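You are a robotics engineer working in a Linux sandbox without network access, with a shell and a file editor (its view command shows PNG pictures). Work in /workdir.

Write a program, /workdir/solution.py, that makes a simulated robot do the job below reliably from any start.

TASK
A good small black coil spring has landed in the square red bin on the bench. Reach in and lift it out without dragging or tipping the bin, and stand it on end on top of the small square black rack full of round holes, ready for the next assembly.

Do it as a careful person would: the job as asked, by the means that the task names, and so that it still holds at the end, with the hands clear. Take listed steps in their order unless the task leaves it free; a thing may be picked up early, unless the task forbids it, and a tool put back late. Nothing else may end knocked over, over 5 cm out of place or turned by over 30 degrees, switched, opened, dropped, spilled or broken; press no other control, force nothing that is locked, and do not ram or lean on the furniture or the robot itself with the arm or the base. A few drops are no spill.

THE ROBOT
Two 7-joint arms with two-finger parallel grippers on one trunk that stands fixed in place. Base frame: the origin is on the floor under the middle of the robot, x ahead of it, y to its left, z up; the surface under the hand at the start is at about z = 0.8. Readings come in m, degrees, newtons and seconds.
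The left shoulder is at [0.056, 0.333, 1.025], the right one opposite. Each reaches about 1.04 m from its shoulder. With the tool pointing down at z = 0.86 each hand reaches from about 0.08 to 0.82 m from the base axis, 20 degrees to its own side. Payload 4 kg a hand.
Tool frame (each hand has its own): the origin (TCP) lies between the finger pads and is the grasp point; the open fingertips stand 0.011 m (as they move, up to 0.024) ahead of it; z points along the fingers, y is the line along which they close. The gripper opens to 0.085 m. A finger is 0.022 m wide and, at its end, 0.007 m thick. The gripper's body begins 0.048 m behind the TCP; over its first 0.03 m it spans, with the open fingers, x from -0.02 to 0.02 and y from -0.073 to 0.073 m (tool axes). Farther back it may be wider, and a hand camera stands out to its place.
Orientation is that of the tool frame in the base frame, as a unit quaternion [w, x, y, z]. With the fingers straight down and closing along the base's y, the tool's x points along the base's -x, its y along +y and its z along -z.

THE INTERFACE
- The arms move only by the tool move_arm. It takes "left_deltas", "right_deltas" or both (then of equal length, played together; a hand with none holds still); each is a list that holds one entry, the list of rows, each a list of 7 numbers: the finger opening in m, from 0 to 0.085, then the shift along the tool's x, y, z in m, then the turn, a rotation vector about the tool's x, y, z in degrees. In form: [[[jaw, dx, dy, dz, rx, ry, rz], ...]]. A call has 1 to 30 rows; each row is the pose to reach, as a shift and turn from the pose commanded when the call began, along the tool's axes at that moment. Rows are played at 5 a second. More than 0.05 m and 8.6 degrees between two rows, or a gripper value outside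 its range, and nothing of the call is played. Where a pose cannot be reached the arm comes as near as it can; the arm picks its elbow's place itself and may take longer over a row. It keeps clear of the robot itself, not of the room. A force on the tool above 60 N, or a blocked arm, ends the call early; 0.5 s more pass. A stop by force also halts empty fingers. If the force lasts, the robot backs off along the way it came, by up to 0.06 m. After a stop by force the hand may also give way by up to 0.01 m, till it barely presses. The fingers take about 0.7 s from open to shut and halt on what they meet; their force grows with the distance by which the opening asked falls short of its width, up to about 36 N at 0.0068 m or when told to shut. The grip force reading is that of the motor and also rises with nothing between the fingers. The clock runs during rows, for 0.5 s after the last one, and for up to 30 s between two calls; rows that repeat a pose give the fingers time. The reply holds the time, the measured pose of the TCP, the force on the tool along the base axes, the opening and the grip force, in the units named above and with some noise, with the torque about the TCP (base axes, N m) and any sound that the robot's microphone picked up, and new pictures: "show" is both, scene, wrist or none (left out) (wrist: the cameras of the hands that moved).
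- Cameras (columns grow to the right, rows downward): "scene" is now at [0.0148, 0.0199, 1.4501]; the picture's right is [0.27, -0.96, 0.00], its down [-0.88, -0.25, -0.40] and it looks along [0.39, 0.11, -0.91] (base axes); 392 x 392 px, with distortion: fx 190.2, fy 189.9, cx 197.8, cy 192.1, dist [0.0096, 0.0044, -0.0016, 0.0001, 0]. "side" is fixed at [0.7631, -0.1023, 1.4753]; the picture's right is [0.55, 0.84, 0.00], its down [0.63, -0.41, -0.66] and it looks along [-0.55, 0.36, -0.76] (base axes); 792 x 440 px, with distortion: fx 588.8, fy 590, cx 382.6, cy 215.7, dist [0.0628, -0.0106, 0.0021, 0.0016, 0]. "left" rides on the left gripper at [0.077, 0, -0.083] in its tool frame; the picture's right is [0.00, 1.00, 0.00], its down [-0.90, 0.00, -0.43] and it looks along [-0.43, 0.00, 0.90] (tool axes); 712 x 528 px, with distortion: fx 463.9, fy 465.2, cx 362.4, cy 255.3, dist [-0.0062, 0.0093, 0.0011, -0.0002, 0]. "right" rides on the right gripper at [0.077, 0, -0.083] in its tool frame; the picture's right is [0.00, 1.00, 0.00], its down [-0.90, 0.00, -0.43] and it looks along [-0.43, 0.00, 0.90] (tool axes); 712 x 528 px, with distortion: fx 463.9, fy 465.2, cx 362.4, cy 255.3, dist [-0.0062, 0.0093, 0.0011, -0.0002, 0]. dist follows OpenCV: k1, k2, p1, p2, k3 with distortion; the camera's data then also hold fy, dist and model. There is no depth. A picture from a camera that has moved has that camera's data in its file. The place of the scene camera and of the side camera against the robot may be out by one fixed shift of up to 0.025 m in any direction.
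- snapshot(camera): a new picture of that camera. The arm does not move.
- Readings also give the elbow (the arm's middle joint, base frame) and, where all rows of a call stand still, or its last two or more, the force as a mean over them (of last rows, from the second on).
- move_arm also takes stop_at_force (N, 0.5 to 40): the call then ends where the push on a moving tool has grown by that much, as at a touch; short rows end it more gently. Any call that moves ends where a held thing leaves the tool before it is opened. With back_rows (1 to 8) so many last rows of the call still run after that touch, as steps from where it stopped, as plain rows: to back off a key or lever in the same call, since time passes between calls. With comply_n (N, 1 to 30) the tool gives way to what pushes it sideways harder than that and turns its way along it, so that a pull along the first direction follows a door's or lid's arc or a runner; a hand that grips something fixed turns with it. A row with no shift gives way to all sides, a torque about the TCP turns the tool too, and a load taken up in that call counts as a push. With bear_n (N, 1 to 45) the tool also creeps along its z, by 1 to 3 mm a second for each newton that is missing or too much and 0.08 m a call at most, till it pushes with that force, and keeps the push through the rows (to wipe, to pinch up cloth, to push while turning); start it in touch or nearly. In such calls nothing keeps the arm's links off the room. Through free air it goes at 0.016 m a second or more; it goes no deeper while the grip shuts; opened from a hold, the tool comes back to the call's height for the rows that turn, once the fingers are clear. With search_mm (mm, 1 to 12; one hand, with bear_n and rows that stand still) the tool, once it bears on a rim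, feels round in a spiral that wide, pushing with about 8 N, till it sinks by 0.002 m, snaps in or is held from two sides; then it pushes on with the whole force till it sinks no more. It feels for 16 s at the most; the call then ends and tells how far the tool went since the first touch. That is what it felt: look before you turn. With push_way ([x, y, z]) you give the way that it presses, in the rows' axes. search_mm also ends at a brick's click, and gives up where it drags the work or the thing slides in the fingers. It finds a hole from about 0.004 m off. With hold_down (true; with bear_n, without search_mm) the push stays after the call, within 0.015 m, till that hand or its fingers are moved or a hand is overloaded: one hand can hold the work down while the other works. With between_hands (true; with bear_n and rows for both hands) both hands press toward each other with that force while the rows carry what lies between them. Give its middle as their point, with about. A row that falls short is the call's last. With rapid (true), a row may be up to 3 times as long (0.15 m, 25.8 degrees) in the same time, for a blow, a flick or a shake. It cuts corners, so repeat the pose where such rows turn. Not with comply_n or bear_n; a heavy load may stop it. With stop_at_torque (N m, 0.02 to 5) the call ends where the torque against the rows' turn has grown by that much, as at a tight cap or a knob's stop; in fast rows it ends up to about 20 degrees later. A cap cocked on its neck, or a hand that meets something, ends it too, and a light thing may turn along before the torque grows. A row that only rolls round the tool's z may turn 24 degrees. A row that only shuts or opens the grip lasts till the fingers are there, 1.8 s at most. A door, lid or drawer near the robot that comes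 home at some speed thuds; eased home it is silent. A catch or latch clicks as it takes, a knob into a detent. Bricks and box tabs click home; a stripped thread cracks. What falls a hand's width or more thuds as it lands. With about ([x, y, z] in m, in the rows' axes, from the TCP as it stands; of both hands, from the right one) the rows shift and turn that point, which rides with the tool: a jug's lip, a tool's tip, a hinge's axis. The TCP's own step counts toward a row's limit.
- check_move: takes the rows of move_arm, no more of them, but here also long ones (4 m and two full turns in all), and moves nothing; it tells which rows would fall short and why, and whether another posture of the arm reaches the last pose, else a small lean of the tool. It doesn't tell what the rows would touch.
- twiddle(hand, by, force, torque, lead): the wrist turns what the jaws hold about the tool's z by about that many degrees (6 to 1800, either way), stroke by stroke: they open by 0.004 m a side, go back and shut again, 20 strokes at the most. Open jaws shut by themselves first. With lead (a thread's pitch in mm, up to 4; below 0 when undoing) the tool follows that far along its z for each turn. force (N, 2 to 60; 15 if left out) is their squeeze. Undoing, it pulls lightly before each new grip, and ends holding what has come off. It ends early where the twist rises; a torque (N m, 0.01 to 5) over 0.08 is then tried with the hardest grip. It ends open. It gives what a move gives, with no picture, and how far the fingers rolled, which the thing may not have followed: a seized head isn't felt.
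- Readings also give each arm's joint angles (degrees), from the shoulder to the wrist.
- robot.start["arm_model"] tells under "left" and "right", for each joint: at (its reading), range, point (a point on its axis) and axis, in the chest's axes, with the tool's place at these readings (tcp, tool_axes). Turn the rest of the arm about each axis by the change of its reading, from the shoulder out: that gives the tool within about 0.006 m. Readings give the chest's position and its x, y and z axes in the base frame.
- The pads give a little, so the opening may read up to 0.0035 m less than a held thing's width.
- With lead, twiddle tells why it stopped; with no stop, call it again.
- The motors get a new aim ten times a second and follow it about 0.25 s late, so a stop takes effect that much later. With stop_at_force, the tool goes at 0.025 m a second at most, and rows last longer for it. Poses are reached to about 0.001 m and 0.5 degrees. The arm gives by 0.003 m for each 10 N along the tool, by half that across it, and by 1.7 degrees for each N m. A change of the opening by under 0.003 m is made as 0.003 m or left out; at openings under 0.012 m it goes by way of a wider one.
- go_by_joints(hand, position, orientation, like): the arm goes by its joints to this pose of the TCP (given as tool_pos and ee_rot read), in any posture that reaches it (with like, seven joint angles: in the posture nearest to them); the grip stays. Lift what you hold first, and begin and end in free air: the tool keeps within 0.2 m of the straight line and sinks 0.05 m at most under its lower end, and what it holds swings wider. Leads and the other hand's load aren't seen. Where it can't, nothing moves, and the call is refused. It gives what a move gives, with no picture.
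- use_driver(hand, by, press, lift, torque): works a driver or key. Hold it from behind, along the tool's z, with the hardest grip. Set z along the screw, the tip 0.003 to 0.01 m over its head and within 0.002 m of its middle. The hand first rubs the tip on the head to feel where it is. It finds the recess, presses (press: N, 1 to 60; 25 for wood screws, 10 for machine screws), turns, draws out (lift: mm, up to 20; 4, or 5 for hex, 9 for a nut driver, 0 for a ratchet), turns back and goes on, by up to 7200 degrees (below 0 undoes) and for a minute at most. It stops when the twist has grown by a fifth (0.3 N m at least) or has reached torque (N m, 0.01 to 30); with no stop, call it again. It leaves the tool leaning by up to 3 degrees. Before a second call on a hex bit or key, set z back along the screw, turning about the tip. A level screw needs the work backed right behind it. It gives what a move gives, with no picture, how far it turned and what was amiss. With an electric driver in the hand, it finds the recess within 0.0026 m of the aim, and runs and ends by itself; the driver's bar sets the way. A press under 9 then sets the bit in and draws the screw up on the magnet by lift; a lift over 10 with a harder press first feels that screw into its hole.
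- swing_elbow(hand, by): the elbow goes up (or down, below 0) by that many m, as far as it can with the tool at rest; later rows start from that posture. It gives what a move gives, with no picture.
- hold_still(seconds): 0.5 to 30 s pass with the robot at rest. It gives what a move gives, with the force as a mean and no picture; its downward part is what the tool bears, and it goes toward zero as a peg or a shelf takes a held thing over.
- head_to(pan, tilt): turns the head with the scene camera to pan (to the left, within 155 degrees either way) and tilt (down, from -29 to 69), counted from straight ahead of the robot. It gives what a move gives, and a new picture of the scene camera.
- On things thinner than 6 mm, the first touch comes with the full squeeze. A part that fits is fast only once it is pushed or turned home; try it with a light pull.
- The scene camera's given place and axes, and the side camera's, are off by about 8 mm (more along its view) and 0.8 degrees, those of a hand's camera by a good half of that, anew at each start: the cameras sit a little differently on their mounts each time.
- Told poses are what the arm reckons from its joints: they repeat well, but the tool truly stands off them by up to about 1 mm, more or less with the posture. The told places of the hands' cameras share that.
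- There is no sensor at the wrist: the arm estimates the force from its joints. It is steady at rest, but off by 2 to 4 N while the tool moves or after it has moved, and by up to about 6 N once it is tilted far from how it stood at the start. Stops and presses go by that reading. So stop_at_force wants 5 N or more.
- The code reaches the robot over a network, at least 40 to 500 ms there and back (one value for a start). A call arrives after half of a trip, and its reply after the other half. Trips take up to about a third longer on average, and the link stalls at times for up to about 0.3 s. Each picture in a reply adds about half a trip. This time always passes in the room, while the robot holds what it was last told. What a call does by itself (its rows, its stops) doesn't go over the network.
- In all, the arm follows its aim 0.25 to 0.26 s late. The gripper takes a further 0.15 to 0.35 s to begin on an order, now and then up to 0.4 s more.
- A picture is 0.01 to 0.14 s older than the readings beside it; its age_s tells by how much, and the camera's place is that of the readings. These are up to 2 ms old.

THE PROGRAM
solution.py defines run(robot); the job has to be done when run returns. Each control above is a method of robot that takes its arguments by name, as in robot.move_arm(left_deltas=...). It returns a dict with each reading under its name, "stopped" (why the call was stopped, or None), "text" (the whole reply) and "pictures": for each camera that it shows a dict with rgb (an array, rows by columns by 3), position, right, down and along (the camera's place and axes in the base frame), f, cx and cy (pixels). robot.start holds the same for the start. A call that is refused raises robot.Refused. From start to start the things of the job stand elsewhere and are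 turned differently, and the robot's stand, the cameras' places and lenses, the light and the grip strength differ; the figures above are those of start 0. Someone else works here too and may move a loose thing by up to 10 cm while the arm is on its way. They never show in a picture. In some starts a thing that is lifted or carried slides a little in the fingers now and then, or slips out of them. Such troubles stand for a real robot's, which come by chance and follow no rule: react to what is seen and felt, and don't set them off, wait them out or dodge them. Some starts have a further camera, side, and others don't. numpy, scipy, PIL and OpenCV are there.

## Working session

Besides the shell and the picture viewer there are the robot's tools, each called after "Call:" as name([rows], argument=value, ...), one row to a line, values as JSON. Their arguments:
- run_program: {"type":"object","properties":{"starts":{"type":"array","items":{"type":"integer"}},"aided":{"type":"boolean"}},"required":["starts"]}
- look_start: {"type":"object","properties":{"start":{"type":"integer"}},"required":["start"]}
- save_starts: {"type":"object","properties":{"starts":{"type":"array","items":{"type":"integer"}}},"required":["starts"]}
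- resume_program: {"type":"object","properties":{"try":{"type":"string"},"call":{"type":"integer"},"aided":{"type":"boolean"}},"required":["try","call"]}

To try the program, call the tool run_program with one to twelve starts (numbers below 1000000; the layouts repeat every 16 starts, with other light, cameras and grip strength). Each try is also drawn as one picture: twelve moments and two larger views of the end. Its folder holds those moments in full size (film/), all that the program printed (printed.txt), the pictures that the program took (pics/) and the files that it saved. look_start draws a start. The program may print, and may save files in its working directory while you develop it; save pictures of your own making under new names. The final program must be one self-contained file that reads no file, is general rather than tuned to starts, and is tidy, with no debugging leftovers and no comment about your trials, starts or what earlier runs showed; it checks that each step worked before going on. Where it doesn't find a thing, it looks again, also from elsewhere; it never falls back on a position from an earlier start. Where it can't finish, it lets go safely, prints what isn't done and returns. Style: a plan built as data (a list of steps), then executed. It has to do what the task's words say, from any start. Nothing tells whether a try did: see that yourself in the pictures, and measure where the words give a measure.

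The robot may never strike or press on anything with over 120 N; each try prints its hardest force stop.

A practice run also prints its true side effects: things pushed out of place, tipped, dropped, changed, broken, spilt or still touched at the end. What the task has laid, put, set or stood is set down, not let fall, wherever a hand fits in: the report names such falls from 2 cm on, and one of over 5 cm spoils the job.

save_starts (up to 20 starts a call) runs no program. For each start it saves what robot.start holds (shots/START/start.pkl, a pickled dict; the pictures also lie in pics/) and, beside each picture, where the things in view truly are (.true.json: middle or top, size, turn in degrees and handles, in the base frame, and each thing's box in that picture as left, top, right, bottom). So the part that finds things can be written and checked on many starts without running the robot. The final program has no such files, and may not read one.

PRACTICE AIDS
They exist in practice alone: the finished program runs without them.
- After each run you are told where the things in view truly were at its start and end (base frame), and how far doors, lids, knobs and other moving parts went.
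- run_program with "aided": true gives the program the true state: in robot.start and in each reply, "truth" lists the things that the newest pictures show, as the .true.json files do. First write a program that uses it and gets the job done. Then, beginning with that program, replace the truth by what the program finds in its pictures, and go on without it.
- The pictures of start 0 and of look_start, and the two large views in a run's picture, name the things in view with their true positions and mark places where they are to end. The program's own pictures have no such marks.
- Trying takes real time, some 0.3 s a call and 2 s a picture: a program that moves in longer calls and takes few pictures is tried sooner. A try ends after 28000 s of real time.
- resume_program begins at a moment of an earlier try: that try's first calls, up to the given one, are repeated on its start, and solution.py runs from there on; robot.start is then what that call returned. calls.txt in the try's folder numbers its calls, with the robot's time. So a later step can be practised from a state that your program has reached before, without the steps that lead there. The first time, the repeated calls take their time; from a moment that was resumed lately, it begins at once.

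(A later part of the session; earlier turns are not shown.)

Call:
run_program(starts=[100,101,102,103,104,105,106,107], aided=false)

```text
start 100: the program ran to its end; ended at 89 s after 44 calls; force stops 0; side effects: none; picture: runs/024_start100/film.png
truly, at the start (base frame, m): coil spring middle [0.313, -0.05, 0.808], turned -90.0 degrees; black pin rack middle [0.556, 0.066, 0.807], turned -108.0 degrees; reject bin middle [0.313, -0.05, 0.825], turned -90.0 degrees; cylinder housing middle [0.468, 0.225, 0.814], turned -90.0 degrees; workpiece pallet middle [0.532, -0.31, 0.823], turned -90.0 degrees; housing tray middle [0.468, 0.265, 0.814], turned -90.0 degrees; roller bearing middle [0.598, 0.225, 0.813], turned -90.0 degrees; cylinder housing middle [0.468, 0.305, 0.814], turned -90.0 degrees; bearing tray middle [0.598, 0.265, 0.814], turned -90.0 degrees; roller bearing middle [0.598, 0.305, 0.813], turned -90.0 degrees; clear spring tube middle [0.777, -0.091, 0.94], turned -90.0 degrees; housing cap middle [0.453, 0.375, 0.825], turned -90.0 degrees; cylinder housing middle [0.698, -0.244, 0.825], turned -90.0 degrees; index card middle [0.448, 0.01, 0.801], turned -90.0 degrees; assembled cylinder middle [0.453, 0.375, 0.811], turned -90.0 degrees; magazine pusher middle [0.747, -0.247, 0.825], slid to -0.0 (shut 0.0, open 0.052)
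truly, at the end (base frame, m): coil spring middle [0.557, 0.065, 0.819], turned -90.0 degrees; black pin rack middle [0.556, 0.066, 0.807], turned -108.0 degrees; reject bin middle [0.313, -0.05, 0.825], turned -90.0 degrees; index card middle [0.448, 0.01, 0.801], turned -90.0 degrees; roller bearing middle [0.598, 0.225, 0.813], turned -90.0 degrees; cylinder housing middle [0.468, 0.225, 0.814], turned -90.0 degrees; bearing tray middle [0.598, 0.265, 0.814], turned -90.0 degrees; housing tray middle [0.468, 0.265, 0.814], turned -90.0 degrees; clear spring tube middle [0.777, -0.091, 0.94], turned -90.0 degrees; roller bearing middle [0.598, 0.305, 0.813], turned -90.0 degrees; cylinder housing middle [0.468, 0.305, 0.814], turned -90.0 degrees; housing cap middle [0.453, 0.375, 0.825], turned -90.0 degrees; cylinder housing middle [0.698, -0.244, 0.825], turned -90.0 degrees; assembled cylinder middle [0.453, 0.375, 0.811], turned -90.0 degrees; workpiece pallet middle [0.532, -0.31, 0.823], turned -90.0 degrees; magazine pusher middle [0.747, -0.247, 0.825], slid to -0.0 (shut 0.0, open 0.052)
truly, parts that move: magazine pusher slides from 0 (shut) to 52 (open) mm: -0 at the start, -0 to -0 on the way, -0 at the end; left cupboard door turns from 0 (shut) to 110 (open) degrees: 0 at the start, 0 to 0 on the way, 0 at the end; right cupboard door turns from 0 (shut) to 110 (open) degrees: 0 at the start, 0 to 0 on the way, 0 at the end
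The spring stands on the rack.

start 101: the program ran to its end; ended at 117 s after 45 calls; force stops 0; side effects: none; picture: runs/024_start101/film.png
truly, at the start (base frame, m): coil spring middle [0.271, -0.05, 0.808], turned -90.0 degrees; black pin rack middle [0.399, -0.129, 0.807], turned -1.0 degrees; reject bin middle [0.271, -0.05, 0.825], turned -90.0 degrees; index card middle [0.406, 0.01, 0.801], turned -90.0 degrees; cylinder housing middle [0.426, 0.225, 0.814], turned -90.0 degrees; roller bearing middle [0.556, 0.225, 0.813], turned -90.0 degrees; workpiece pallet middle [0.532, -0.31, 0.823], turned -90.0 degrees; housing tray middle [0.426, 0.265, 0.814], turned -90.0 degrees; bearing tray middle [0.556, 0.265, 0.814], turned -90.0 degrees; cylinder housing middle [0.426, 0.305, 0.814], turned -90.0 degrees; roller bearing middle [0.556, 0.305, 0.813], turned -90.0 degrees; housing cap middle [0.411, 0.375, 0.825], turned -90.0 degrees; assembled cylinder middle [0.411, 0.375, 0.811], turned -90.0 degrees; clear spring tube middle [0.777, -0.091, 0.94], turned -90.0 degrees; cylinder housing middle [0.698, -0.244, 0.825], turned -90.0 degrees; magazine pusher middle [0.747, -0.247, 0.825], slid to -0.0 (shut 0.0, open 0.052)
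truly, at the end (base frame, m): coil spring middle [0.397, -0.129, 0.819], turned -90.0 degrees; black pin rack middle [0.399, -0.129, 0.807], turned -1.0 degrees; reject bin middle [0.271, -0.05, 0.825], turned -90.0 degrees; index card middle [0.406, 0.01, 0.801], turned -90.0 degrees; workpiece pallet middle [0.532, -0.31, 0.823], turned -90.0 degrees; housing cap middle [0.411, 0.375, 0.825], turned -90.0 degrees; housing cap middle [0.416, 0.45, 0.825], turned -90.0 degrees; assembled cylinder middle [0.411, 0.375, 0.811], turned -90.0 degrees; cylinder housing middle [0.426, 0.305, 0.814], turned -90.0 degrees; assembled cylinder middle [0.416, 0.45, 0.811], turned -90.0 degrees; housing tray middle [0.426, 0.265, 0.814], turned -90.0 degrees; cylinder housing middle [0.426, 0.225, 0.814], turned -90.0 degrees; clear spring tube middle [0.777, -0.091, 0.94], turned -90.0 degrees; roller bearing middle [0.556, 0.305, 0.813], turned -90.0 degrees; passed tray middle [0.551, 0.45, 0.814], turned -90.0 degrees; bearing tray middle [0.556, 0.265, 0.814], turned -90.0 degrees
truly, parts that move: magazine pusher slides from 0 (shut) to 52 (open) mm: -0 at the start, -0 to -0 on the way, -0 at the end
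The spring stands on the rack.

start 102: the program ran to its end; ended at 84 s after 47 calls; force stops 0; side effects: none; picture: runs/024_start102/film.png
truly, at the start (base frame, m): coil spring middle [0.39, 0.05, 0.808], turned -90.0 degrees; black pin rack middle [0.508, -0.056, 0.807], turned -74.0 degrees; reject bin middle [0.39, 0.05, 0.825], turned -90.0 degrees; cylinder housing middle [0.545, 0.325, 0.814], turned -90.0 degrees; housing tray middle [0.545, 0.365, 0.814], turned -90.0 degrees; index card middle [0.525, 0.11, 0.801], turned -90.0 degrees; workpiece pallet middle [0.582, -0.21, 0.823], turned -90.0 degrees; cylinder housing middle [0.545, 0.405, 0.814], turned -90.0 degrees; roller bearing middle [0.675, 0.325, 0.813], turned -90.0 degrees; housing cap middle [0.53, 0.475, 0.825], turned -90.0 degrees; bearing tray middle [0.675, 0.365, 0.814], turned -90.0 degrees; assembled cylinder middle [0.53, 0.475, 0.811], turned -90.0 degrees; roller bearing middle [0.675, 0.405, 0.813], turned -90.0 degrees; housing cap middle [0.535, 0.55, 0.825], turned -90.0 degrees; assembled cylinder middle [0.535, 0.55, 0.811], turned -90.0 degrees; cylinder housing middle [0.748, -0.144, 0.825], turned -90.0 degrees
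truly, at the end (base frame, m): coil spring middle [0.507, -0.057, 0.819], turned -134.0 degrees; black pin rack middle [0.508, -0.056, 0.807], turned -74.0 degrees; reject bin middle [0.39, 0.05, 0.825], turned -90.0 degrees; workpiece pallet middle [0.582, -0.21, 0.823], turned -90.0 degrees; index card middle [0.525, 0.11, 0.801], turned -90.0 degrees; cylinder housing middle [0.748, -0.144, 0.825], turned -90.0 degrees; magazine pusher middle [0.797, -0.147, 0.825], slid to -0.0 (shut 0.0, open 0.052); clear spring tube middle [0.827, 0.009, 0.94], turned -90.0 degrees; housing cap middle [0.53, 0.475, 0.825], turned -90.0 degrees; cylinder housing middle [0.545, 0.325, 0.814], turned -90.0 degrees; cylinder housing middle [0.545, 0.405, 0.814], turned -90.0 degrees; housing tray middle [0.545, 0.365, 0.814], turned -90.0 degrees; assembled cylinder middle [0.53, 0.475, 0.811], turned -90.0 degrees; housing cap middle [0.535, 0.55, 0.825], turned -90.0 degrees; assembled cylinder middle [0.535, 0.55, 0.811], turned -90.0 degrees; roller bearing middle [0.675, 0.325, 0.813], turned -90.0 degrees
truly, parts that move: magazine pusher slides from 0 (shut) to 52 (open) mm: -0 at the start, -0 to -0 on the way, -0 at the end; left cupboard door turns from 0 (shut) to 110 (open) degrees: 0 at the start, 0 to 0 on the way, 0 at the end
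The spring stands on the rack.

start 103: the program ran to its end; ended at 98 s after 45 calls; force stops 0; side effects: none; picture: runs/024_start103/film.png
truly, at the start (base frame, m): coil spring middle [0.349, 0.05, 0.808], turned -90.0 degrees; black pin rack middle [0.418, 0.208, 0.807], turned 177.0 degrees; reject bin middle [0.349, 0.05, 0.825], turned -90.0 degrees; housing cap middle [0.489, 0.475, 0.825], turned -90.0 degrees; index card middle [0.484, 0.11, 0.801], turned -90.0 degrees; cylinder housing middle [0.504, 0.405, 0.814], turned -90.0 degrees; assembled cylinder middle [0.489, 0.475, 0.811], turned -90.0 degrees; housing tray middle [0.504, 0.365, 0.814], turned -90.0 degrees; cylinder housing middle [0.504, 0.325, 0.814], turned -90.0 degrees; housing cap middle [0.494, 0.55, 0.825], turned -90.0 degrees; assembled cylinder middle [0.494, 0.55, 0.811], turned -90.0 degrees; roller bearing middle [0.634, 0.405, 0.813], turned -90.0 degrees; workpiece pallet middle [0.532, -0.21, 0.823], turned -90.0 degrees; bearing tray middle [0.634, 0.365, 0.814], turned -90.0 degrees; roller bearing middle [0.634, 0.325, 0.813], turned -90.0 degrees; cylinder housing middle [0.494, 0.625, 0.812], turned -90.0 degrees
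truly, at the end (base frame, m): coil spring middle [0.418, 0.207, 0.819], turned -44.0 degrees; black pin rack middle [0.418, 0.208, 0.807], turned 177.0 degrees; reject bin middle [0.349, 0.05, 0.825], turned -90.0 degrees; index card middle [0.484, 0.11, 0.801], turned -90.0 degrees; cylinder housing middle [0.504, 0.325, 0.814], turned -90.0 degrees; housing tray middle [0.504, 0.365, 0.814], turned -90.0 degrees; cylinder housing middle [0.504, 0.405, 0.814], turned -90.0 degrees; bearing tray middle [0.634, 0.365, 0.814], turned -90.0 degrees; housing cap middle [0.489, 0.475, 0.825], turned -90.0 degrees; assembled cylinder middle [0.489, 0.475, 0.811], turned -90.0 degrees; roller bearing middle [0.634, 0.405, 0.813], turned -90.0 degrees; housing cap middle [0.494, 0.55, 0.825], turned -90.0 degrees; assembled cylinder middle [0.494, 0.55, 0.811], turned -90.0 degrees; workpiece pallet middle [0.532, -0.21, 0.823], turned -90.0 degrees; clear spring tube middle [0.777, 0.009, 0.94], turned -90.0 degrees; passed tray middle [0.629, 0.55, 0.814], turned -90.0 degrees
truly, parts that move: magazine pusher slides from 0 (shut) to 52 (open) mm: -0 at the start, -0 to -0 on the way, -0 at the end; left cupboard door turns from 0 (shut) to 110 (open) degrees: 0 at the start, 0 to 0 on the way, 0 at the end
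The spring stands on the rack.

start 104: the program ran to its end; ended at 251 s after 119 calls; force stops 0; side effects: none; picture: runs/024_start104/film.png
truly, at the start (base frame, m): coil spring middle [0.447, 0.0, 0.808], turned -90.0 degrees; black pin rack middle [0.719, 0.016, 0.807], turned 158.0 degrees; reject bin middle [0.447, 0.0, 0.825], turned -90.0 degrees; cylinder housing middle [0.602, 0.275, 0.814], turned -90.0 degrees; workpiece pallet middle [0.632, -0.26, 0.823], turned -90.0 degrees; housing tray middle [0.602, 0.315, 0.814], turned -90.0 degrees; index card middle [0.582, 0.06, 0.801], turned -90.0 degrees; cylinder housing middle [0.602, 0.355, 0.814], turned -90.0 degrees; housing cap middle [0.587, 0.425, 0.825], turned -90.0 degrees; assembled cylinder middle [0.587, 0.425, 0.811], turned -90.0 degrees; roller bearing middle [0.732, 0.275, 0.813], turned -90.0 degrees
truly, at the end (base frame, m): coil spring middle [0.72, 0.024, 0.819], turned 2.0 degrees; black pin rack middle [0.719, 0.016, 0.807], turned 158.0 degrees; reject bin middle [0.448, 0.001, 0.825], turned -90.0 degrees; index card middle [0.582, 0.06, 0.801], turned -90.0 degrees; clear spring tube middle [0.877, -0.041, 0.94], turned -90.0 degrees; cylinder housing middle [0.798, -0.194, 0.825], turned -90.0 degrees; roller bearing middle [0.732, 0.275, 0.813], turned -90.0 degrees; cylinder housing middle [0.602, 0.275, 0.814], turned -90.0 degrees; magazine pusher middle [0.847, -0.197, 0.825], slid to -0.0 (shut 0.0, open 0.052); workpiece pallet middle [0.632, -0.26, 0.823], turned -90.0 degrees; bearing tray middle [0.732, 0.315, 0.814], turned -90.0 degrees; housing tray middle [0.602, 0.315, 0.814], turned -90.0 degrees; short air hose middle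 [0.973, 0.192, 0.852]; roller bearing middle [0.732, 0.355, 0.813], turned -90.0 degrees; cylinder housing middle [0.602, 0.355, 0.814], turned -90.0 degrees; gripper hose middle [1.017, 0.115, 1.2]
truly, parts that move: magazine pusher slides from 0 (shut) to 52 (open) mm: -0 at the start, -0 to -0 on the way, -0 at the end; left cupboard door turns from 0 (shut) to 110 (open) degrees: 0 at the start, 0 to 0 on the way, 0 at the end; right cupboard door turns from 0 (shut) to 110 (open) degrees: 0 at the start, 0 to 0 on the way, 0 at the end
Could not reach for the spring: the spring is no longer where it was seen.
The spring stands on the rack.

start 105: the program ran to its end; ended at 159 s after 66 calls; force stops 0; side effects: none; picture: runs/024_start105/film.png
truly, at the start (base frame, m): coil spring middle [0.313, 0.0, 0.808], turned -90.0 degrees; black pin rack middle [0.437, 0.185, 0.807], turned 3.0 degrees; reject bin middle [0.313, 0.0, 0.825], turned -90.0 degrees; cylinder housing middle [0.468, 0.275, 0.814], turned -90.0 degrees; housing tray middle [0.468, 0.315, 0.814], turned -90.0 degrees; cylinder housing middle [0.468, 0.355, 0.814], turned -90.0 degrees; housing cap middle [0.453, 0.425, 0.825], turned -90.0 degrees; assembled cylinder middle [0.453, 0.425, 0.811], turned -90.0 degrees; index card middle [0.448, 0.06, 0.801], turned -90.0 degrees; roller bearing middle [0.598, 0.275, 0.813], turned -90.0 degrees; bearing tray middle [0.598, 0.315, 0.814], turned -90.0 degrees; housing cap middle [0.458, 0.5, 0.825], turned -90.0 degrees; roller bearing middle [0.598, 0.355, 0.813], turned -90.0 degrees; workpiece pallet middle [0.532, -0.26, 0.823], turned -90.0 degrees; assembled cylinder middle [0.458, 0.5, 0.811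], turned -90.0 degrees; cylinder housing middle [0.458, 0.575, 0.812], turned -90.0 degrees
truly, at the end (base frame, m): coil spring middle [0.436, 0.186, 0.819], turned -176.0 degrees; black pin rack middle [0.437, 0.185, 0.807], turned 3.0 degrees; reject bin middle [0.314, 0.0, 0.825], turned -90.0 degrees; cylinder housing middle [0.468, 0.275, 0.814], turned -90.0 degrees; index card middle [0.448, 0.06, 0.801], turned -90.0 degrees; housing tray middle [0.468, 0.315, 0.814], turned -90.0 degrees; roller bearing middle [0.598, 0.275, 0.813], turned -90.0 degrees; cylinder housing middle [0.468, 0.355, 0.814], turned -90.0 degrees; bearing tray middle [0.598, 0.315, 0.814], turned -90.0 degrees; roller bearing middle [0.598, 0.355, 0.813], turned -90.0 degrees; housing cap middle [0.453, 0.425, 0.825], turned -90.0 degrees; assembled cylinder middle [0.453, 0.425, 0.811], turned -90.0 degrees; housing cap middle [0.458, 0.5, 0.825], turned -90.0 degrees; assembled cylinder middle [0.458, 0.5, 0.811], turned -90.0 degrees; passed tray middle [0.593, 0.5, 0.814], turned -90.0 degrees; workpiece pallet middle [0.532, -0.26, 0.823], turned -90.0 degrees
truly, parts that move: left cupboard door turns from 0 (shut) to 110 (open) degrees: 0 at the start, 0 to 0 on the way, 0 at the end; right cupboard door turns from 0 (shut) to 110 (open) degrees: 0 at the start, 0 to 0 on the way, 0 at the end
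Could not reach for the spring: the spring is no longer where it was seen.
The spring stands on the rack.

start 106: the program ran to its end; ended at 146 s after 72 calls; force stops 0; side effects: none; picture: runs/024_start106/film.png
truly, at the start (base frame, m): coil spring middle [0.264, -0.05, 0.808], turned -90.0 degrees; black pin rack middle [0.486, 0.068, 0.807], turned 114.0 degrees; reject bin middle [0.264, -0.05, 0.825], turned -90.0 degrees; roller bearing middle [0.549, 0.225, 0.813], turned -90.0 degrees; bearing tray middle [0.549, 0.265, 0.814], turned -90.0 degrees; cylinder housing middle [0.419, 0.225, 0.814], turned -90.0 degrees; workpiece pallet middle [0.532, -0.31, 0.823], turned -90.0 degrees; roller bearing middle [0.549, 0.305, 0.813], turned -90.0 degrees; housing tray middle [0.419, 0.265, 0.814], turned -90.0 degrees; cylinder housing middle [0.419, 0.305, 0.814], turned -90.0 degrees; housing cap middle [0.404, 0.375, 0.825], turned -90.0 degrees; cylinder housing middle [0.698, -0.244, 0.825], turned -90.0 degrees; assembled cylinder middle [0.404, 0.375, 0.811], turned -90.0 degrees; clear spring tube middle [0.777, -0.091, 0.94], turned -90.0 degrees; index card middle [0.399, 0.01, 0.801], turned -90.0 degrees; magazine pusher middle [0.747, -0.247, 0.825], slid to -0.0 (shut 0.0, open 0.052)
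truly, at the end (base frame, m): coil spring middle [0.488, 0.067, 0.819], turned -166.0 degrees; black pin rack middle [0.486, 0.068, 0.807], turned 114.0 degrees; reject bin middle [0.265, -0.05, 0.825], turned -90.0 degrees; index card middle [0.399, 0.01, 0.801], turned -90.0 degrees; roller bearing middle [0.549, 0.225, 0.813], turned -90.0 degrees; cylinder housing middle [0.419, 0.225, 0.814], turned -90.0 degrees; bearing tray middle [0.549, 0.265, 0.814], turned -90.0 degrees; housing tray middle [0.419, 0.265, 0.814], turned -90.0 degrees; roller bearing middle [0.549, 0.305, 0.813], turned -90.0 degrees; cylinder housing middle [0.419, 0.305, 0.814], turned -90.0 degrees; clear spring tube middle [0.777, -0.091, 0.94], turned -90.0 degrees; housing cap middle [0.404, 0.375, 0.825], turned -90.0 degrees; assembled cylinder middle [0.404, 0.375, 0.811], turned -90.0 degrees; workpiece pallet middle [0.532, -0.31, 0.823], turned -90.0 degrees; cylinder housing middle [0.698, -0.244, 0.825], turned -90.0 degrees; short air hose middle [0.873, 0.142, 0.852]
truly, parts that move: magazine pusher slides from 0 (shut) to 52 (open) mm: -0 at the start, -0 to -0 on the way, -0 at the end; left cupboard door turns from 0 (shut) to 110 (open) degrees: 0 at the start, 0 to 0 on the way, 0 at the end; right cupboard door turns from 0 (shut) to 110 (open) degrees: 0 at the start, 0 to 0 on the way, 0 at the end
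Could not reach for the spring: the spring is no longer where it was seen.
The spring stands on the rack.

start 107: the program ran to its end; ended at 84 s after 47 calls; force stops 0; side effects: none; picture: runs/024_start107/film.png
truly, at the start (base frame, m): coil spring middle [0.336, 0.05, 0.808], turned -90.0 degrees; black pin rack middle [0.502, -0.051, 0.807], turned -3.0 degrees; reject bin middle [0.336, 0.05, 0.825], turned -90.0 degrees; workpiece pallet middle [0.532, -0.21, 0.823], turned -90.0 degrees; index card middle [0.471, 0.11, 0.801], turned -90.0 degrees; cylinder housing middle [0.491, 0.325, 0.814], turned -90.0 degrees; housing tray middle [0.491, 0.365, 0.814], turned -90.0 degrees; cylinder housing middle [0.698, -0.144, 0.825], turned -90.0 degrees; cylinder housing middle [0.491, 0.405, 0.814], turned -90.0 degrees; roller bearing middle [0.621, 0.325, 0.813], turned -90.0 degrees; clear spring tube middle [0.777, 0.009, 0.94], turned -90.0 degrees; magazine pusher middle [0.747, -0.147, 0.825], slid to -0.0 (shut 0.0, open 0.052); bearing tray middle [0.621, 0.365, 0.814], turned -90.0 degrees; housing cap middle [0.476, 0.475, 0.825], turned -90.0 degrees; roller bearing middle [0.621, 0.405, 0.813], turned -90.0 degrees; assembled cylinder middle [0.476, 0.475, 0.811], turned -90.0 degrees
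truly, at the end (base frame, m): coil spring middle [0.502, -0.051, 0.819], turned -156.0 degrees; black pin rack middle [0.502, -0.051, 0.807], turned -3.0 degrees; reject bin middle [0.336, 0.05, 0.825], turned -90.0 degrees; workpiece pallet middle [0.532, -0.21, 0.823], turned -90.0 degrees; index card middle [0.471, 0.11, 0.801], turned -90.0 degrees; cylinder housing middle [0.698, -0.144, 0.825], turned -90.0 degrees; clear spring tube middle [0.777, 0.009, 0.94], turned -90.0 degrees; magazine pusher middle [0.747, -0.147, 0.825], slid to -0.0 (shut 0.0, open 0.052); housing cap middle [0.476, 0.475, 0.825], turned -90.0 degrees; cylinder housing middle [0.491, 0.325, 0.814], turned -90.0 degrees; cylinder housing middle [0.491, 0.405, 0.814], turned -90.0 degrees; housing tray middle [0.491, 0.365, 0.814], turned -90.0 degrees; assembled cylinder middle [0.476, 0.475, 0.811], turned -90.0 degrees; housing cap middle [0.481, 0.55, 0.825], turned -90.0 degrees; assembled cylinder middle [0.481, 0.55, 0.811], turned -90.0 degrees; roller bearing middle [0.621, 0.325, 0.813], turned -90.0 degrees
truly, parts that move: magazine pusher slides from 0 (shut) to 52 (open) mm: -0 at the start, -0 to -0 on the way, -0 at the end
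The spring stands on the rack.
```

View /workdir/runs/024_start104/film.png

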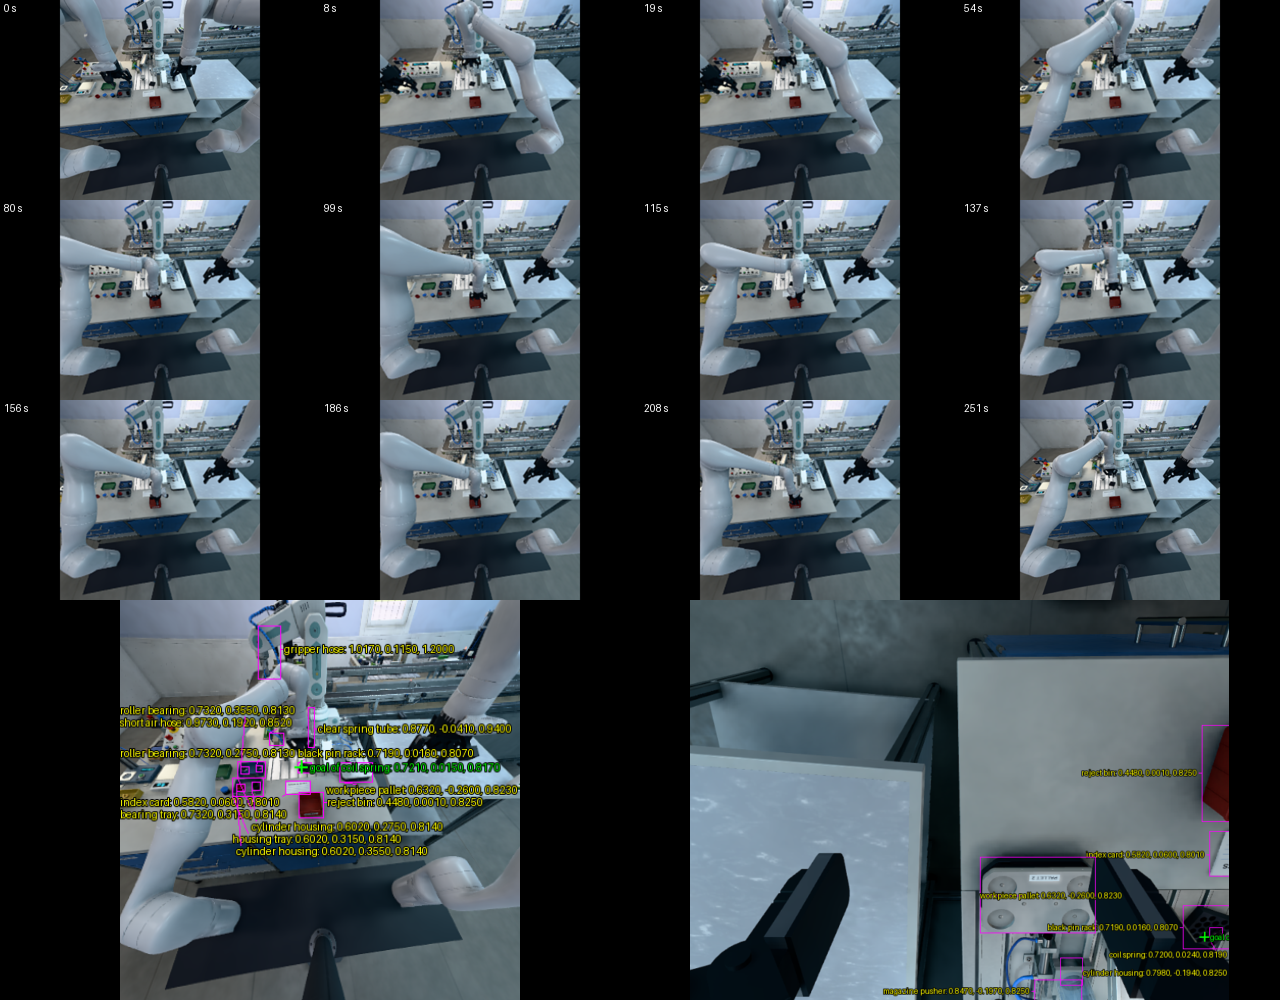

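Call:
run_program(starts=[108,109,110,111,112,113,114,115], aided=false)

```text
start 108: the program ran to its end; ended at 99 s after 48 calls; force stops 0; side effects: none; picture: runs/025_start108/film.png
truly, at the start (base frame, m): coil spring middle [0.319, -0.05, 0.808], turned -90.0 degrees; black pin rack middle [0.702, -0.051, 0.807], turned 11.0 degrees; reject bin middle [0.319, -0.05, 0.825], turned -90.0 degrees; cylinder housing middle [0.474, 0.225, 0.814], turned -90.0 degrees; housing tray middle [0.474, 0.265, 0.814], turned -90.0 degrees; workpiece pallet middle [0.532, -0.31, 0.823], turned -90.0 degrees; cylinder housing middle [0.474, 0.305, 0.814], turned -90.0 degrees; index card middle [0.454, 0.01, 0.801], turned -90.0 degrees; roller bearing middle [0.604, 0.225, 0.813], turned -90.0 degrees; housing cap middle [0.459, 0.375, 0.825], turned -90.0 degrees; bearing tray middle [0.604, 0.265, 0.814], turned -90.0 degrees; assembled cylinder middle [0.459, 0.375, 0.811], turned -90.0 degrees; roller bearing middle [0.604, 0.305, 0.813], turned -90.0 degrees; cylinder housing middle [0.698, -0.244, 0.825], turned -90.0 degrees; housing cap middle [0.464, 0.45, 0.825], turned -90.0 degrees; assembled cylinder middle [0.464, 0.45, 0.811], turned -90.0 degrees
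truly, at the end (base frame, m): coil spring middle [0.703, -0.052, 0.819], turned -165.0 degrees; black pin rack middle [0.702, -0.051, 0.807], turned 11.0 degrees; reject bin middle [0.319, -0.05, 0.825], turned -90.0 degrees; clear spring tube middle [0.777, -0.091, 0.94], turned -90.0 degrees; cylinder housing middle [0.698, -0.244, 0.825], turned -90.0 degrees; magazine pusher middle [0.747, -0.247, 0.825], slid to -0.0 (shut 0.0, open 0.052); index card middle [0.454, 0.01, 0.801], turned -90.0 degrees; short air hose middle [0.873, 0.142, 0.852]; roller bearing middle [0.604, 0.225, 0.813], turned -90.0 degrees; workpiece pallet middle [0.532, -0.31, 0.823], turned -90.0 degrees; long air hose middle [0.916, 0.151, 0.852]; housing cap middle [0.459, 0.375, 0.825], turned -90.0 degrees; housing cap middle [0.464, 0.45, 0.825], turned -90.0 degrees; assembled cylinder middle [0.459, 0.375, 0.811], turned -90.0 degrees; cylinder housing middle [0.474, 0.305, 0.814], turned -90.0 degrees; bearing tray middle [0.604, 0.265, 0.814], turned -90.0 degrees
truly, parts that move: magazine pusher slides from 0 (shut) to 52 (open) mm: -0 at the start, -0 to -0 on the way, -0 at the end
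The spring stands on the rack.

start 109: the program ran to its end; ended at 143 s after 74 calls; force stops 0; side effects: none; picture: runs/025_start109/film.png
truly, at the start (base frame, m): coil spring middle [0.352, 0.0, 0.808], turned -90.0 degrees; black pin rack middle [0.645, 0.099, 0.807], turned 36.0 degrees; reject bin middle [0.352, 0.0, 0.825], turned -90.0 degrees; cylinder housing middle [0.507, 0.275, 0.814], turned -90.0 degrees; housing tray middle [0.507, 0.315, 0.814], turned -90.0 degrees; cylinder housing middle [0.507, 0.355, 0.814], turned -90.0 degrees; housing cap middle [0.492, 0.425, 0.825], turned -90.0 degrees; roller bearing middle [0.637, 0.275, 0.813], turned -90.0 degrees; bearing tray middle [0.637, 0.315, 0.814], turned -90.0 degrees; assembled cylinder middle [0.492, 0.425, 0.811], turned -90.0 degrees; roller bearing middle [0.637, 0.355, 0.813], turned -90.0 degrees; workpiece pallet middle [0.532, -0.26, 0.823], turned -90.0 degrees; index card middle [0.487, 0.06, 0.801], turned -90.0 degrees; housing cap middle [0.497, 0.5, 0.825], turned -90.0 degrees; assembled cylinder middle [0.497, 0.5, 0.811], turned -90.0 degrees; passed tray middle [0.632, 0.5, 0.814], turned -90.0 degrees
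truly, at the end (base frame, m): coil spring middle [0.637, 0.1, 0.819], turned -168.0 degrees; black pin rack middle [0.645, 0.099, 0.807], turned 36.0 degrees; reject bin middle [0.351, 0.0, 0.825], turned -90.0 degrees; clear spring tube middle [0.777, -0.041, 0.94], turned -90.0 degrees; index card middle [0.487, 0.06, 0.801], turned -90.0 degrees; roller bearing middle [0.637, 0.275, 0.813], turned -90.0 degrees; bearing tray middle [0.637, 0.315, 0.814], turned -90.0 degrees; short air hose middle [0.873, 0.192, 0.852]; cylinder housing middle [0.507, 0.275, 0.814], turned -90.0 degrees; roller bearing middle [0.637, 0.355, 0.813], turned -90.0 degrees; housing tray middle [0.507, 0.315, 0.814], turned -90.0 degrees; cylinder housing middle [0.698, -0.194, 0.825], turned -90.0 degrees; cylinder housing middle [0.507, 0.355, 0.814], turned -90.0 degrees; magazine pusher middle [0.747, -0.197, 0.825], slid to -0.0 (shut 0.0, open 0.052); duct cover middle [0.966, 0.188, 0.841], turned -90.0 degrees; workpiece pallet middle [0.532, -0.26, 0.823], turned -90.0 degrees
truly, parts that move: magazine pusher slides from 0 (shut) to 52 (open) mm: -0 at the start, -0 to -0 on the way, -0 at the end; front gripper jaw slides from 0 (shut) to 9 (open) mm: -0 at the start, -0 to -0 on the way, -0 at the end; left cupboard door turns from 0 (shut) to 110 (open) degrees: 0 at the start, 0 to 0 on the way, 0 at the end
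Could not reach for the spring: the spring is no longer where it was seen.
The spring stands on the rack.

start 110: the program ran to its end; ended at 105 s after 45 calls; force stops 0; side effects: none; picture: runs/025_start110/film.png
truly, at the start (base frame, m): coil spring middle [0.287, 0.05, 0.808], turned -90.0 degrees; black pin rack middle [0.558, 0.174, 0.807], turned 17.0 degrees; reject bin middle [0.287, 0.05, 0.825], turned -90.0 degrees; housing cap middle [0.427, 0.475, 0.825], turned -90.0 degrees; cylinder housing middle [0.442, 0.405, 0.814], turned -90.0 degrees; assembled cylinder middle [0.427, 0.475, 0.811], turned -90.0 degrees; housing tray middle [0.442, 0.365, 0.814], turned -90.0 degrees; cylinder housing middle [0.442, 0.325, 0.814], turned -90.0 degrees; roller bearing middle [0.572, 0.405, 0.813], turned -90.0 degrees; housing cap middle [0.432, 0.55, 0.825], turned -90.0 degrees; bearing tray middle [0.572, 0.365, 0.814], turned -90.0 degrees; assembled cylinder middle [0.432, 0.55, 0.811], turned -90.0 degrees; roller bearing middle [0.572, 0.325, 0.813], turned -90.0 degrees; passed tray middle [0.567, 0.55, 0.814], turned -90.0 degrees; cylinder housing middle [0.432, 0.625, 0.812], turned -90.0 degrees; index card middle [0.422, 0.11, 0.801], turned -90.0 degrees
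truly, at the end (base frame, m): coil spring middle [0.558, 0.174, 0.819], turned -90.0 degrees; black pin rack middle [0.558, 0.174, 0.807], turned 17.0 degrees; reject bin middle [0.287, 0.05, 0.825], turned -90.0 degrees; roller bearing middle [0.572, 0.325, 0.813], turned -90.0 degrees; index card middle [0.422, 0.11, 0.801], turned -90.0 degrees; bearing tray middle [0.572, 0.365, 0.814], turned -90.0 degrees; cylinder housing middle [0.442, 0.325, 0.814], turned -90.0 degrees; roller bearing middle [0.572, 0.405, 0.813], turned -90.0 degrees; housing tray middle [0.442, 0.365, 0.814], turned -90.0 degrees; clear spring tube middle [0.777, 0.009, 0.94], turned -90.0 degrees; cylinder housing middle [0.442, 0.405, 0.814], turned -90.0 degrees; housing cap middle [0.427, 0.475, 0.825], turned -90.0 degrees; cylinder housing middle [0.698, -0.144, 0.825], turned -90.0 degrees; assembled cylinder middle [0.427, 0.475, 0.811], turned -90.0 degrees; magazine pusher middle [0.747, -0.147, 0.825], slid to -0.0 (shut 0.0, open 0.052); workpiece pallet middle [0.532, -0.21, 0.823], turned -90.0 degrees
truly, parts that move: left cupboard door turns from 0 (shut) to 110 (open) degrees: 0 at the start, 0 to 0 on the way, 0 at the end; right cupboard door turns from 0 (shut) to 110 (open) degrees: 0 at the start, 0 to 0 on the way, 0 at the end; magazine pusher slides from 0 (shut) to 52 (open) mm: -0 at the start, -0 to -0 on the way, -0 at the end
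The spring stands on the rack.

start 111: the program ran to its end; ended at 169 s after 80 calls; force stops 0; side effects: none; picture: runs/025_start111/film.png
truly, at the start (base frame, m): coil spring middle [0.322, 0.0, 0.808], turned -90.0 degrees; black pin rack middle [0.586, 0.0, 0.807], turned -94.0 degrees; reject bin middle [0.322, 0.0, 0.825], turned -90.0 degrees; workpiece pallet middle [0.582, -0.26, 0.823], turned -90.0 degrees; cylinder housing middle [0.477, 0.275, 0.814], turned -90.0 degrees; housing tray middle [0.477, 0.315, 0.814], turned -90.0 degrees; cylinder housing middle [0.477, 0.355, 0.814], turned -90.0 degrees; index card middle [0.457, 0.06, 0.801], turned -90.0 degrees; roller bearing middle [0.607, 0.275, 0.813], turned -90.0 degrees; housing cap middle [0.462, 0.425, 0.825], turned -90.0 degrees; bearing tray middle [0.607, 0.315, 0.814], turned -90.0 degrees; assembled cylinder middle [0.462, 0.425, 0.811], turned -90.0 degrees; roller bearing middle [0.607, 0.355, 0.813], turned -90.0 degrees; cylinder housing middle [0.748, -0.194, 0.825], turned -90.0 degrees; housing cap middle [0.467, 0.5, 0.825], turned -90.0 degrees; assembled cylinder middle [0.467, 0.5, 0.811], turned -90.0 degrees
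truly, at the end (base frame, m): coil spring middle [0.586, 0.001, 0.819], turned -47.0 degrees; black pin rack middle [0.586, 0.0, 0.807], turned -94.0 degrees; reject bin middle [0.322, 0.0, 0.825], turned -90.0 degrees; index card middle [0.457, 0.06, 0.801], turned -90.0 degrees; clear spring tube middle [0.827, -0.041, 0.94], turned -90.0 degrees; cylinder housing middle [0.748, -0.194, 0.825], turned -90.0 degrees; workpiece pallet middle [0.582, -0.26, 0.823], turned -90.0 degrees; roller bearing middle [0.607, 0.275, 0.813], turned -90.0 degrees; magazine pusher middle [0.797, -0.197, 0.825], slid to -0.0 (shut 0.0, open 0.052); cylinder housing middle [0.477, 0.275, 0.814], turned -90.0 degrees; bearing tray middle [0.607, 0.315, 0.814], turned -90.0 degrees; housing tray middle [0.477, 0.315, 0.814], turned -90.0 degrees; roller bearing middle [0.607, 0.355, 0.813], turned -90.0 degrees; cylinder housing middle [0.477, 0.355, 0.814], turned -90.0 degrees; short air hose middle [0.923, 0.192, 0.852]; long air hose middle [0.966, 0.201, 0.852]
truly, parts that move: magazine pusher slides from 0 (shut) to 52 (open) mm: -0 at the start, -0 to -0 on the way, -0 at the end; left cupboard door turns from 0 (shut) to 110 (open) degrees: 0 at the start, 0 to 0 on the way, 0 at the end; right cupboard door turns from 0 (shut) to 110 (open) degrees: 0 at the start, 0 to 0 on the way, 0 at the end
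Could not reach for the spring: the spring is no longer where it was seen.
Could not stand the spring on the rack: the spring has slipped out of the fingers.
The spring stands on the rack.

start 112: the program ran to its end; ended at 100 s after 48 calls; force stops 0; side effects: none; picture: runs/025_start112/film.png
truly, at the start (base frame, m): coil spring middle [0.38, 0.013, 0.808], turned -90.0 degrees; black pin rack middle [0.489, 0.194, 0.807], turned 88.0 degrees; reject bin middle [0.38, 0.013, 0.825], turned -90.0 degrees; housing cap middle [0.52, 0.438, 0.825], turned -90.0 degrees; cylinder housing middle [0.535, 0.368, 0.814], turned -90.0 degrees; assembled cylinder middle [0.52, 0.438, 0.811], turned -90.0 degrees; housing tray middle [0.535, 0.328, 0.814], turned -90.0 degrees; housing cap middle [0.525, 0.513, 0.825], turned -90.0 degrees; cylinder housing middle [0.535, 0.288, 0.814], turned -90.0 degrees; assembled cylinder middle [0.525, 0.513, 0.811], turned -90.0 degrees; roller bearing middle [0.665, 0.368, 0.813], turned -90.0 degrees; bearing tray middle [0.665, 0.328, 0.814], turned -90.0 degrees; roller bearing middle [0.665, 0.288, 0.813], turned -90.0 degrees; passed tray middle [0.66, 0.513, 0.814], turned -90.0 degrees; cylinder housing middle [0.525, 0.588, 0.812], turned -90.0 degrees; index card middle [0.515, 0.073, 0.801], turned -90.0 degrees
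truly, at the end (base frame, m): coil spring middle [0.489, 0.194, 0.819], turned -45.0 degrees; black pin rack middle [0.489, 0.194, 0.807], turned 88.0 degrees; reject bin middle [0.38, 0.013, 0.825], turned -90.0 degrees; cylinder housing middle [0.535, 0.288, 0.814], turned -90.0 degrees; index card middle [0.515, 0.073, 0.801], turned -90.0 degrees; housing tray middle [0.535, 0.328, 0.814], turned -90.0 degrees; cylinder housing middle [0.535, 0.368, 0.814], turned -90.0 degrees; bearing tray middle [0.665, 0.328, 0.814], turned -90.0 degrees; roller bearing middle [0.665, 0.368, 0.813], turned -90.0 degrees; housing cap middle [0.52, 0.438, 0.825], turned -90.0 degrees; assembled cylinder middle [0.52, 0.438, 0.811], turned -90.0 degrees; clear spring tube middle [0.777, 0.009, 0.94], turned -90.0 degrees; housing cap middle [0.525, 0.513, 0.825], turned -90.0 degrees; assembled cylinder middle [0.525, 0.513, 0.811], turned -90.0 degrees; passed tray middle [0.66, 0.513, 0.814], turned -90.0 degrees; workpiece pallet middle [0.532, -0.21, 0.823], turned -90.0 degrees
truly, parts that move: arm home button slides from 0 (shut) to 3 (open) mm: -0 at the start, -0 to -0 on the way, -0 at the end; magazine pusher slides from 0 (shut) to 52 (open) mm: -0 at the start, -0 to -0 on the way, -0 at the end; right cupboard door turns from 0 (shut) to 110 (open) degrees: 0 at the start, 0 to 0 on the way, 0 at the end
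The spring stands on the rack.

start 113: the program ran to its end; ended at 87 s after 44 calls; force stops 0; side effects: none; picture: runs/025_start113/film.png
truly, at the start (base frame, m): coil spring middle [0.307, 0.0, 0.808], turned -90.0 degrees; black pin rack middle [0.529, 0.047, 0.807], turned -169.0 degrees; reject bin middle [0.307, 0.0, 0.825], turned -90.0 degrees; cylinder housing middle [0.462, 0.275, 0.814], turned -90.0 degrees; workpiece pallet middle [0.532, -0.26, 0.823], turned -90.0 degrees; roller bearing middle [0.592, 0.275, 0.813], turned -90.0 degrees; housing tray middle [0.462, 0.315, 0.814], turned -90.0 degrees; cylinder housing middle [0.462, 0.355, 0.814], turned -90.0 degrees; bearing tray middle [0.592, 0.315, 0.814], turned -90.0 degrees; roller bearing middle [0.592, 0.355, 0.813], turned -90.0 degrees; index card middle [0.442, 0.06, 0.801], turned -90.0 degrees; housing cap middle [0.447, 0.425, 0.825], turned -90.0 degrees; cylinder housing middle [0.698, -0.194, 0.825], turned -90.0 degrees; assembled cylinder middle [0.447, 0.425, 0.811], turned -90.0 degrees; magazine pusher middle [0.747, -0.197, 0.825], slid to -0.0 (shut 0.0, open 0.052); clear spring tube middle [0.777, -0.041, 0.94], turned -90.0 degrees
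truly, at the end (base frame, m): coil spring middle [0.529, 0.046, 0.819], turned -90.0 degrees; black pin rack middle [0.529, 0.047, 0.807], turned -169.0 degrees; reject bin middle [0.307, 0.0, 0.825], turned -90.0 degrees; index card middle [0.442, 0.06, 0.801], turned -90.0 degrees; clear spring tube middle [0.777, -0.041, 0.94], turned -90.0 degrees; roller bearing middle [0.592, 0.275, 0.813], turned -90.0 degrees; cylinder housing middle [0.462, 0.275, 0.814], turned -90.0 degrees; bearing tray middle [0.592, 0.315, 0.814], turned -90.0 degrees; cylinder housing middle [0.698, -0.194, 0.825], turned -90.0 degrees; housing tray middle [0.462, 0.315, 0.814], turned -90.0 degrees; workpiece pallet middle [0.532, -0.26, 0.823], turned -90.0 degrees; magazine pusher middle [0.747, -0.197, 0.825], slid to -0.0 (shut 0.0, open 0.052); roller bearing middle [0.592, 0.355, 0.813], turned -90.0 degrees; cylinder housing middle [0.462, 0.355, 0.814], turned -90.0 degrees; short air hose middle [0.873, 0.192, 0.852]; housing cap middle [0.447, 0.425, 0.825], turned -90.0 degrees
truly, parts that move: magazine pusher slides from 0 (shut) to 52 (open) mm: -0 at the start, -0 to -0 on the way, -0 at the end; left cupboard door turns from 0 (shut) to 110 (open) degrees: 0 at the start, 0 to 0 on the way, 0 at the end; right cupboard door turns from 0 (shut) to 110 (open) degrees: 0 at the start, 0 to 0 on the way, 0 at the end
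The spring stands on the rack.

start 114: the program ran to its end; ended at 102 s after 55 calls; force stops 0; side effects: none; picture: runs/025_start114/film.png
truly, at the start (base frame, m): coil spring middle [0.308, -0.05, 0.808], turned -90.0 degrees; black pin rack middle [0.475, -0.11, 0.807], turned 49.0 degrees; reject bin middle [0.308, -0.05, 0.825], turned -90.0 degrees; workpiece pallet middle [0.532, -0.31, 0.823], turned -90.0 degrees; cylinder housing middle [0.463, 0.225, 0.814], turned -90.0 degrees; cylinder housing middle [0.698, -0.244, 0.825], turned -90.0 degrees; index card middle [0.443, 0.01, 0.801], turned -90.0 degrees; housing tray middle [0.463, 0.265, 0.814], turned -90.0 degrees; roller bearing middle [0.593, 0.225, 0.813], turned -90.0 degrees; cylinder housing middle [0.463, 0.305, 0.814], turned -90.0 degrees; magazine pusher middle [0.747, -0.247, 0.825], slid to -0.0 (shut 0.0, open 0.052); bearing tray middle [0.593, 0.265, 0.814], turned -90.0 degrees; roller bearing middle [0.593, 0.305, 0.813], turned -90.0 degrees; housing cap middle [0.448, 0.375, 0.825], turned -90.0 degrees; clear spring tube middle [0.777, -0.091, 0.94], turned -90.0 degrees; assembled cylinder middle [0.448, 0.375, 0.811], turned -90.0 degrees
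truly, at the end (base frame, m): coil spring middle [0.473, -0.11, 0.819], turned -1.0 degrees; black pin rack middle [0.475, -0.11, 0.807], turned 49.0 degrees; reject bin middle [0.308, -0.05, 0.825], turned -90.0 degrees; index card middle [0.443, 0.01, 0.801], turned -90.0 degrees; workpiece pallet middle [0.532, -0.31, 0.823], turned -90.0 degrees; cylinder housing middle [0.698, -0.244, 0.825], turned -90.0 degrees; clear spring tube middle [0.777, -0.091, 0.94], turned -90.0 degrees; magazine pusher middle [0.747, -0.247, 0.825], slid to -0.0 (shut 0.0, open 0.052); housing cap middle [0.448, 0.375, 0.825], turned -90.0 degrees; housing cap middle [0.453, 0.45, 0.825], turned -90.0 degrees; assembled cylinder middle [0.448, 0.375, 0.811], turned -90.0 degrees; cylinder housing middle [0.463, 0.305, 0.814], turned -90.0 degrees; assembled cylinder middle [0.453, 0.45, 0.811], turned -90.0 degrees; housing tray middle [0.463, 0.265, 0.814], turned -90.0 degrees; cylinder housing middle [0.463, 0.225, 0.814], turned -90.0 degrees; roller bearing middle [0.593, 0.225, 0.813], turned -90.0 degrees
truly, parts that move: magazine pusher slides from 0 (shut) to 52 (open) mm: -0 at the start, -0 to -0 on the way, -0 at the end
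Could not reach for the spring: the spring is no longer where it was seen.
The spring stands on the rack.

start 115: the program ran to its end; ended at 95 s after 47 calls; force stops 0; side effects: none; picture: runs/025_start115/film.png
truly, at the start (base frame, m): coil spring middle [0.365, -0.05, 0.808], turned -90.0 degrees; black pin rack middle [0.692, 0.016, 0.807], turned -17.0 degrees; reject bin middle [0.365, -0.05, 0.825], turned -90.0 degrees; workpiece pallet middle [0.582, -0.31, 0.823], turned -90.0 degrees; cylinder housing middle [0.52, 0.225, 0.814], turned -90.0 degrees; housing tray middle [0.52, 0.265, 0.814], turned -90.0 degrees; cylinder housing middle [0.52, 0.305, 0.814], turned -90.0 degrees; roller bearing middle [0.65, 0.225, 0.813], turned -90.0 degrees; housing cap middle [0.505, 0.375, 0.825], turned -90.0 degrees; bearing tray middle [0.65, 0.265, 0.814], turned -90.0 degrees; roller bearing middle [0.65, 0.305, 0.813], turned -90.0 degrees; assembled cylinder middle [0.505, 0.375, 0.811], turned -90.0 degrees; index card middle [0.5, 0.01, 0.801], turned -90.0 degrees; cylinder housing middle [0.748, -0.244, 0.825], turned -90.0 degrees; housing cap middle [0.51, 0.45, 0.825], turned -90.0 degrees; assembled cylinder middle [0.51, 0.45, 0.811], turned -90.0 degrees
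truly, at the end (base frame, m): coil spring middle [0.691, 0.015, 0.819], turned -35.0 degrees; black pin rack middle [0.692, 0.016, 0.807], turned -17.0 degrees; reject bin middle [0.365, -0.05, 0.825], turned -90.0 degrees; clear spring tube middle [0.827, -0.091, 0.94], turned -90.0 degrees; index card middle [0.5, 0.01, 0.801], turned -90.0 degrees; roller bearing middle [0.65, 0.225, 0.813], turned -90.0 degrees; bearing tray middle [0.65, 0.265, 0.814], turned -90.0 degrees; cylinder housing middle [0.52, 0.225, 0.814], turned -90.0 degrees; cylinder housing middle [0.748, -0.244, 0.825], turned -90.0 degrees; short air hose middle [0.923, 0.142, 0.852]; magazine pusher middle [0.797, -0.247, 0.825], slid to -0.0 (shut 0.0, open 0.052); roller bearing middle [0.65, 0.305, 0.813], turned -90.0 degrees; housing tray middle [0.52, 0.265, 0.814], turned -90.0 degrees; long air hose middle [0.966, 0.151, 0.852]; thin air hose middle [0.97, 0.137, 0.842]; cylinder housing middle [0.52, 0.305, 0.814], turned -90.0 degrees
truly, parts that move: magazine pusher slides from 0 (shut) to 52 (open) mm: -0 at the start, -0 to -0 on the way, -0 at the end; left cupboard door turns from 0 (shut) to 110 (open) degrees: 0 at the start, 0 to 0 on the way, 0 at the end; right cupboard door turns from 0 (shut) to 110 (open) degrees: 0 at the start, 0 to 0 on the way, 0 at the end
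The spring stands on the rack.
```

```bash
cd /workdir && md5sum solution.py && ls runs/025_start111 && cat runs/025_start111/printed.txt && cat runs/025_start111/calls.txt | cut -c1-170 | sed -n 1,100p; ls runs/025_start111/pics | grep png
```

```text
0e73841a961c8c628d741a55c07e0282  solution.py
calls.txt
film
film.png
pics
printed.txt
solution.py
Could not reach for the spring: the spring is no longer where it was seen.
Could not stand the spring on the rack: the spring has slipped out of the fingers.
The spring stands on the rack.
1 0.2 s snapshot
2 0.7 s snapshot
3 4.2 s move_arm
4 5.6 s move_arm
5 8.2 s move_arm
6 8.5 s snapshot
7 11.7 s move_arm
8 12.1 s snapshot
9 14.0 s move_arm
10 14.2 s snapshot
11 16.2 s move_arm
12 16.5 s snapshot
13 18.2 s move_arm
14 18.6 s snapshot
15 20.5 s move_arm
16 20.8 s snapshot
17 22.9 s move_arm
18 23.2 s snapshot
19 25.4 s move_arm
20 25.6 s snapshot
21 45.3 s move_arm
22 45.6 s snapshot
23 47.4 s check_move
24 47.7 s check_move
25 50.7 s move_arm
26 53.7 s move_arm
27 54.0 s snapshot
28 58.2 s move_arm
29 58.4 s snapshot
30 61.6 s move_arm
31 64.6 s move_arm
32 67.6 s move_arm
33 67.9 s snapshot
34 69.9 s check_move
35 70.2 s check_move
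36 71.0 s check_move
37 71.5 s check_move
38 72.4 s check_move
39 75.3 s move_arm
40 77.3 s move_arm
41 77.6 s snapshot
42 81.6 s move_arm
43 81.9 s snapshot
44 84.7 s move_arm
45 87.4 s move_arm
46 87.8 s check_move
47 88.1 s check_move
48 88.5 s check_move
49 101.5 s move_arm
50 101.8 s snapshot
51 105.1 s move_arm
52 107.1 s move_arm
53 110.0 s move_arm
54 115.5 s move_arm
55 115.9 s snapshot
56 118.4 s check_move
57 119.8 s move_arm
58 120.1 s snapshot
59 120.7 s check_move
60 126.4 s move_arm
61 126.7 s snapshot
62 128.0 s check_move
63 130.7 s move_arm
64 136.3 s move_arm
65 139.9 s move_arm
66 142.5 s move_arm
67 145.3 s move_arm
68 145.6 s check_move
69 147.3 s move_arm
70 147.6 s snapshot
71 151.7 s move_arm
72 156.3 s move_arm
73 156.6 s snapshot
74 158.7 s move_arm
75 161.0 s move_arm
76 163.8 s move_arm
77 165.2 s move_arm
78 165.6 s snapshot
79 168.3 s move_arm
80 168.6 s snapshot
000_left.png
000_right.png
000_scene.png
000_side.png
001_scene.png
002_scene.png
007_left.png
009_left.png
012_left.png
014_left.png
016_left.png
019_left.png
021_left.png
023_left.png
027_left.png
033_left.png
036_left.png
041_left.png
051_left.png
054_left.png
063_left.png
070_left.png
073_left.png
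077_left.png
088_left.png
092_left.png
098_left.png
100_left.png
```

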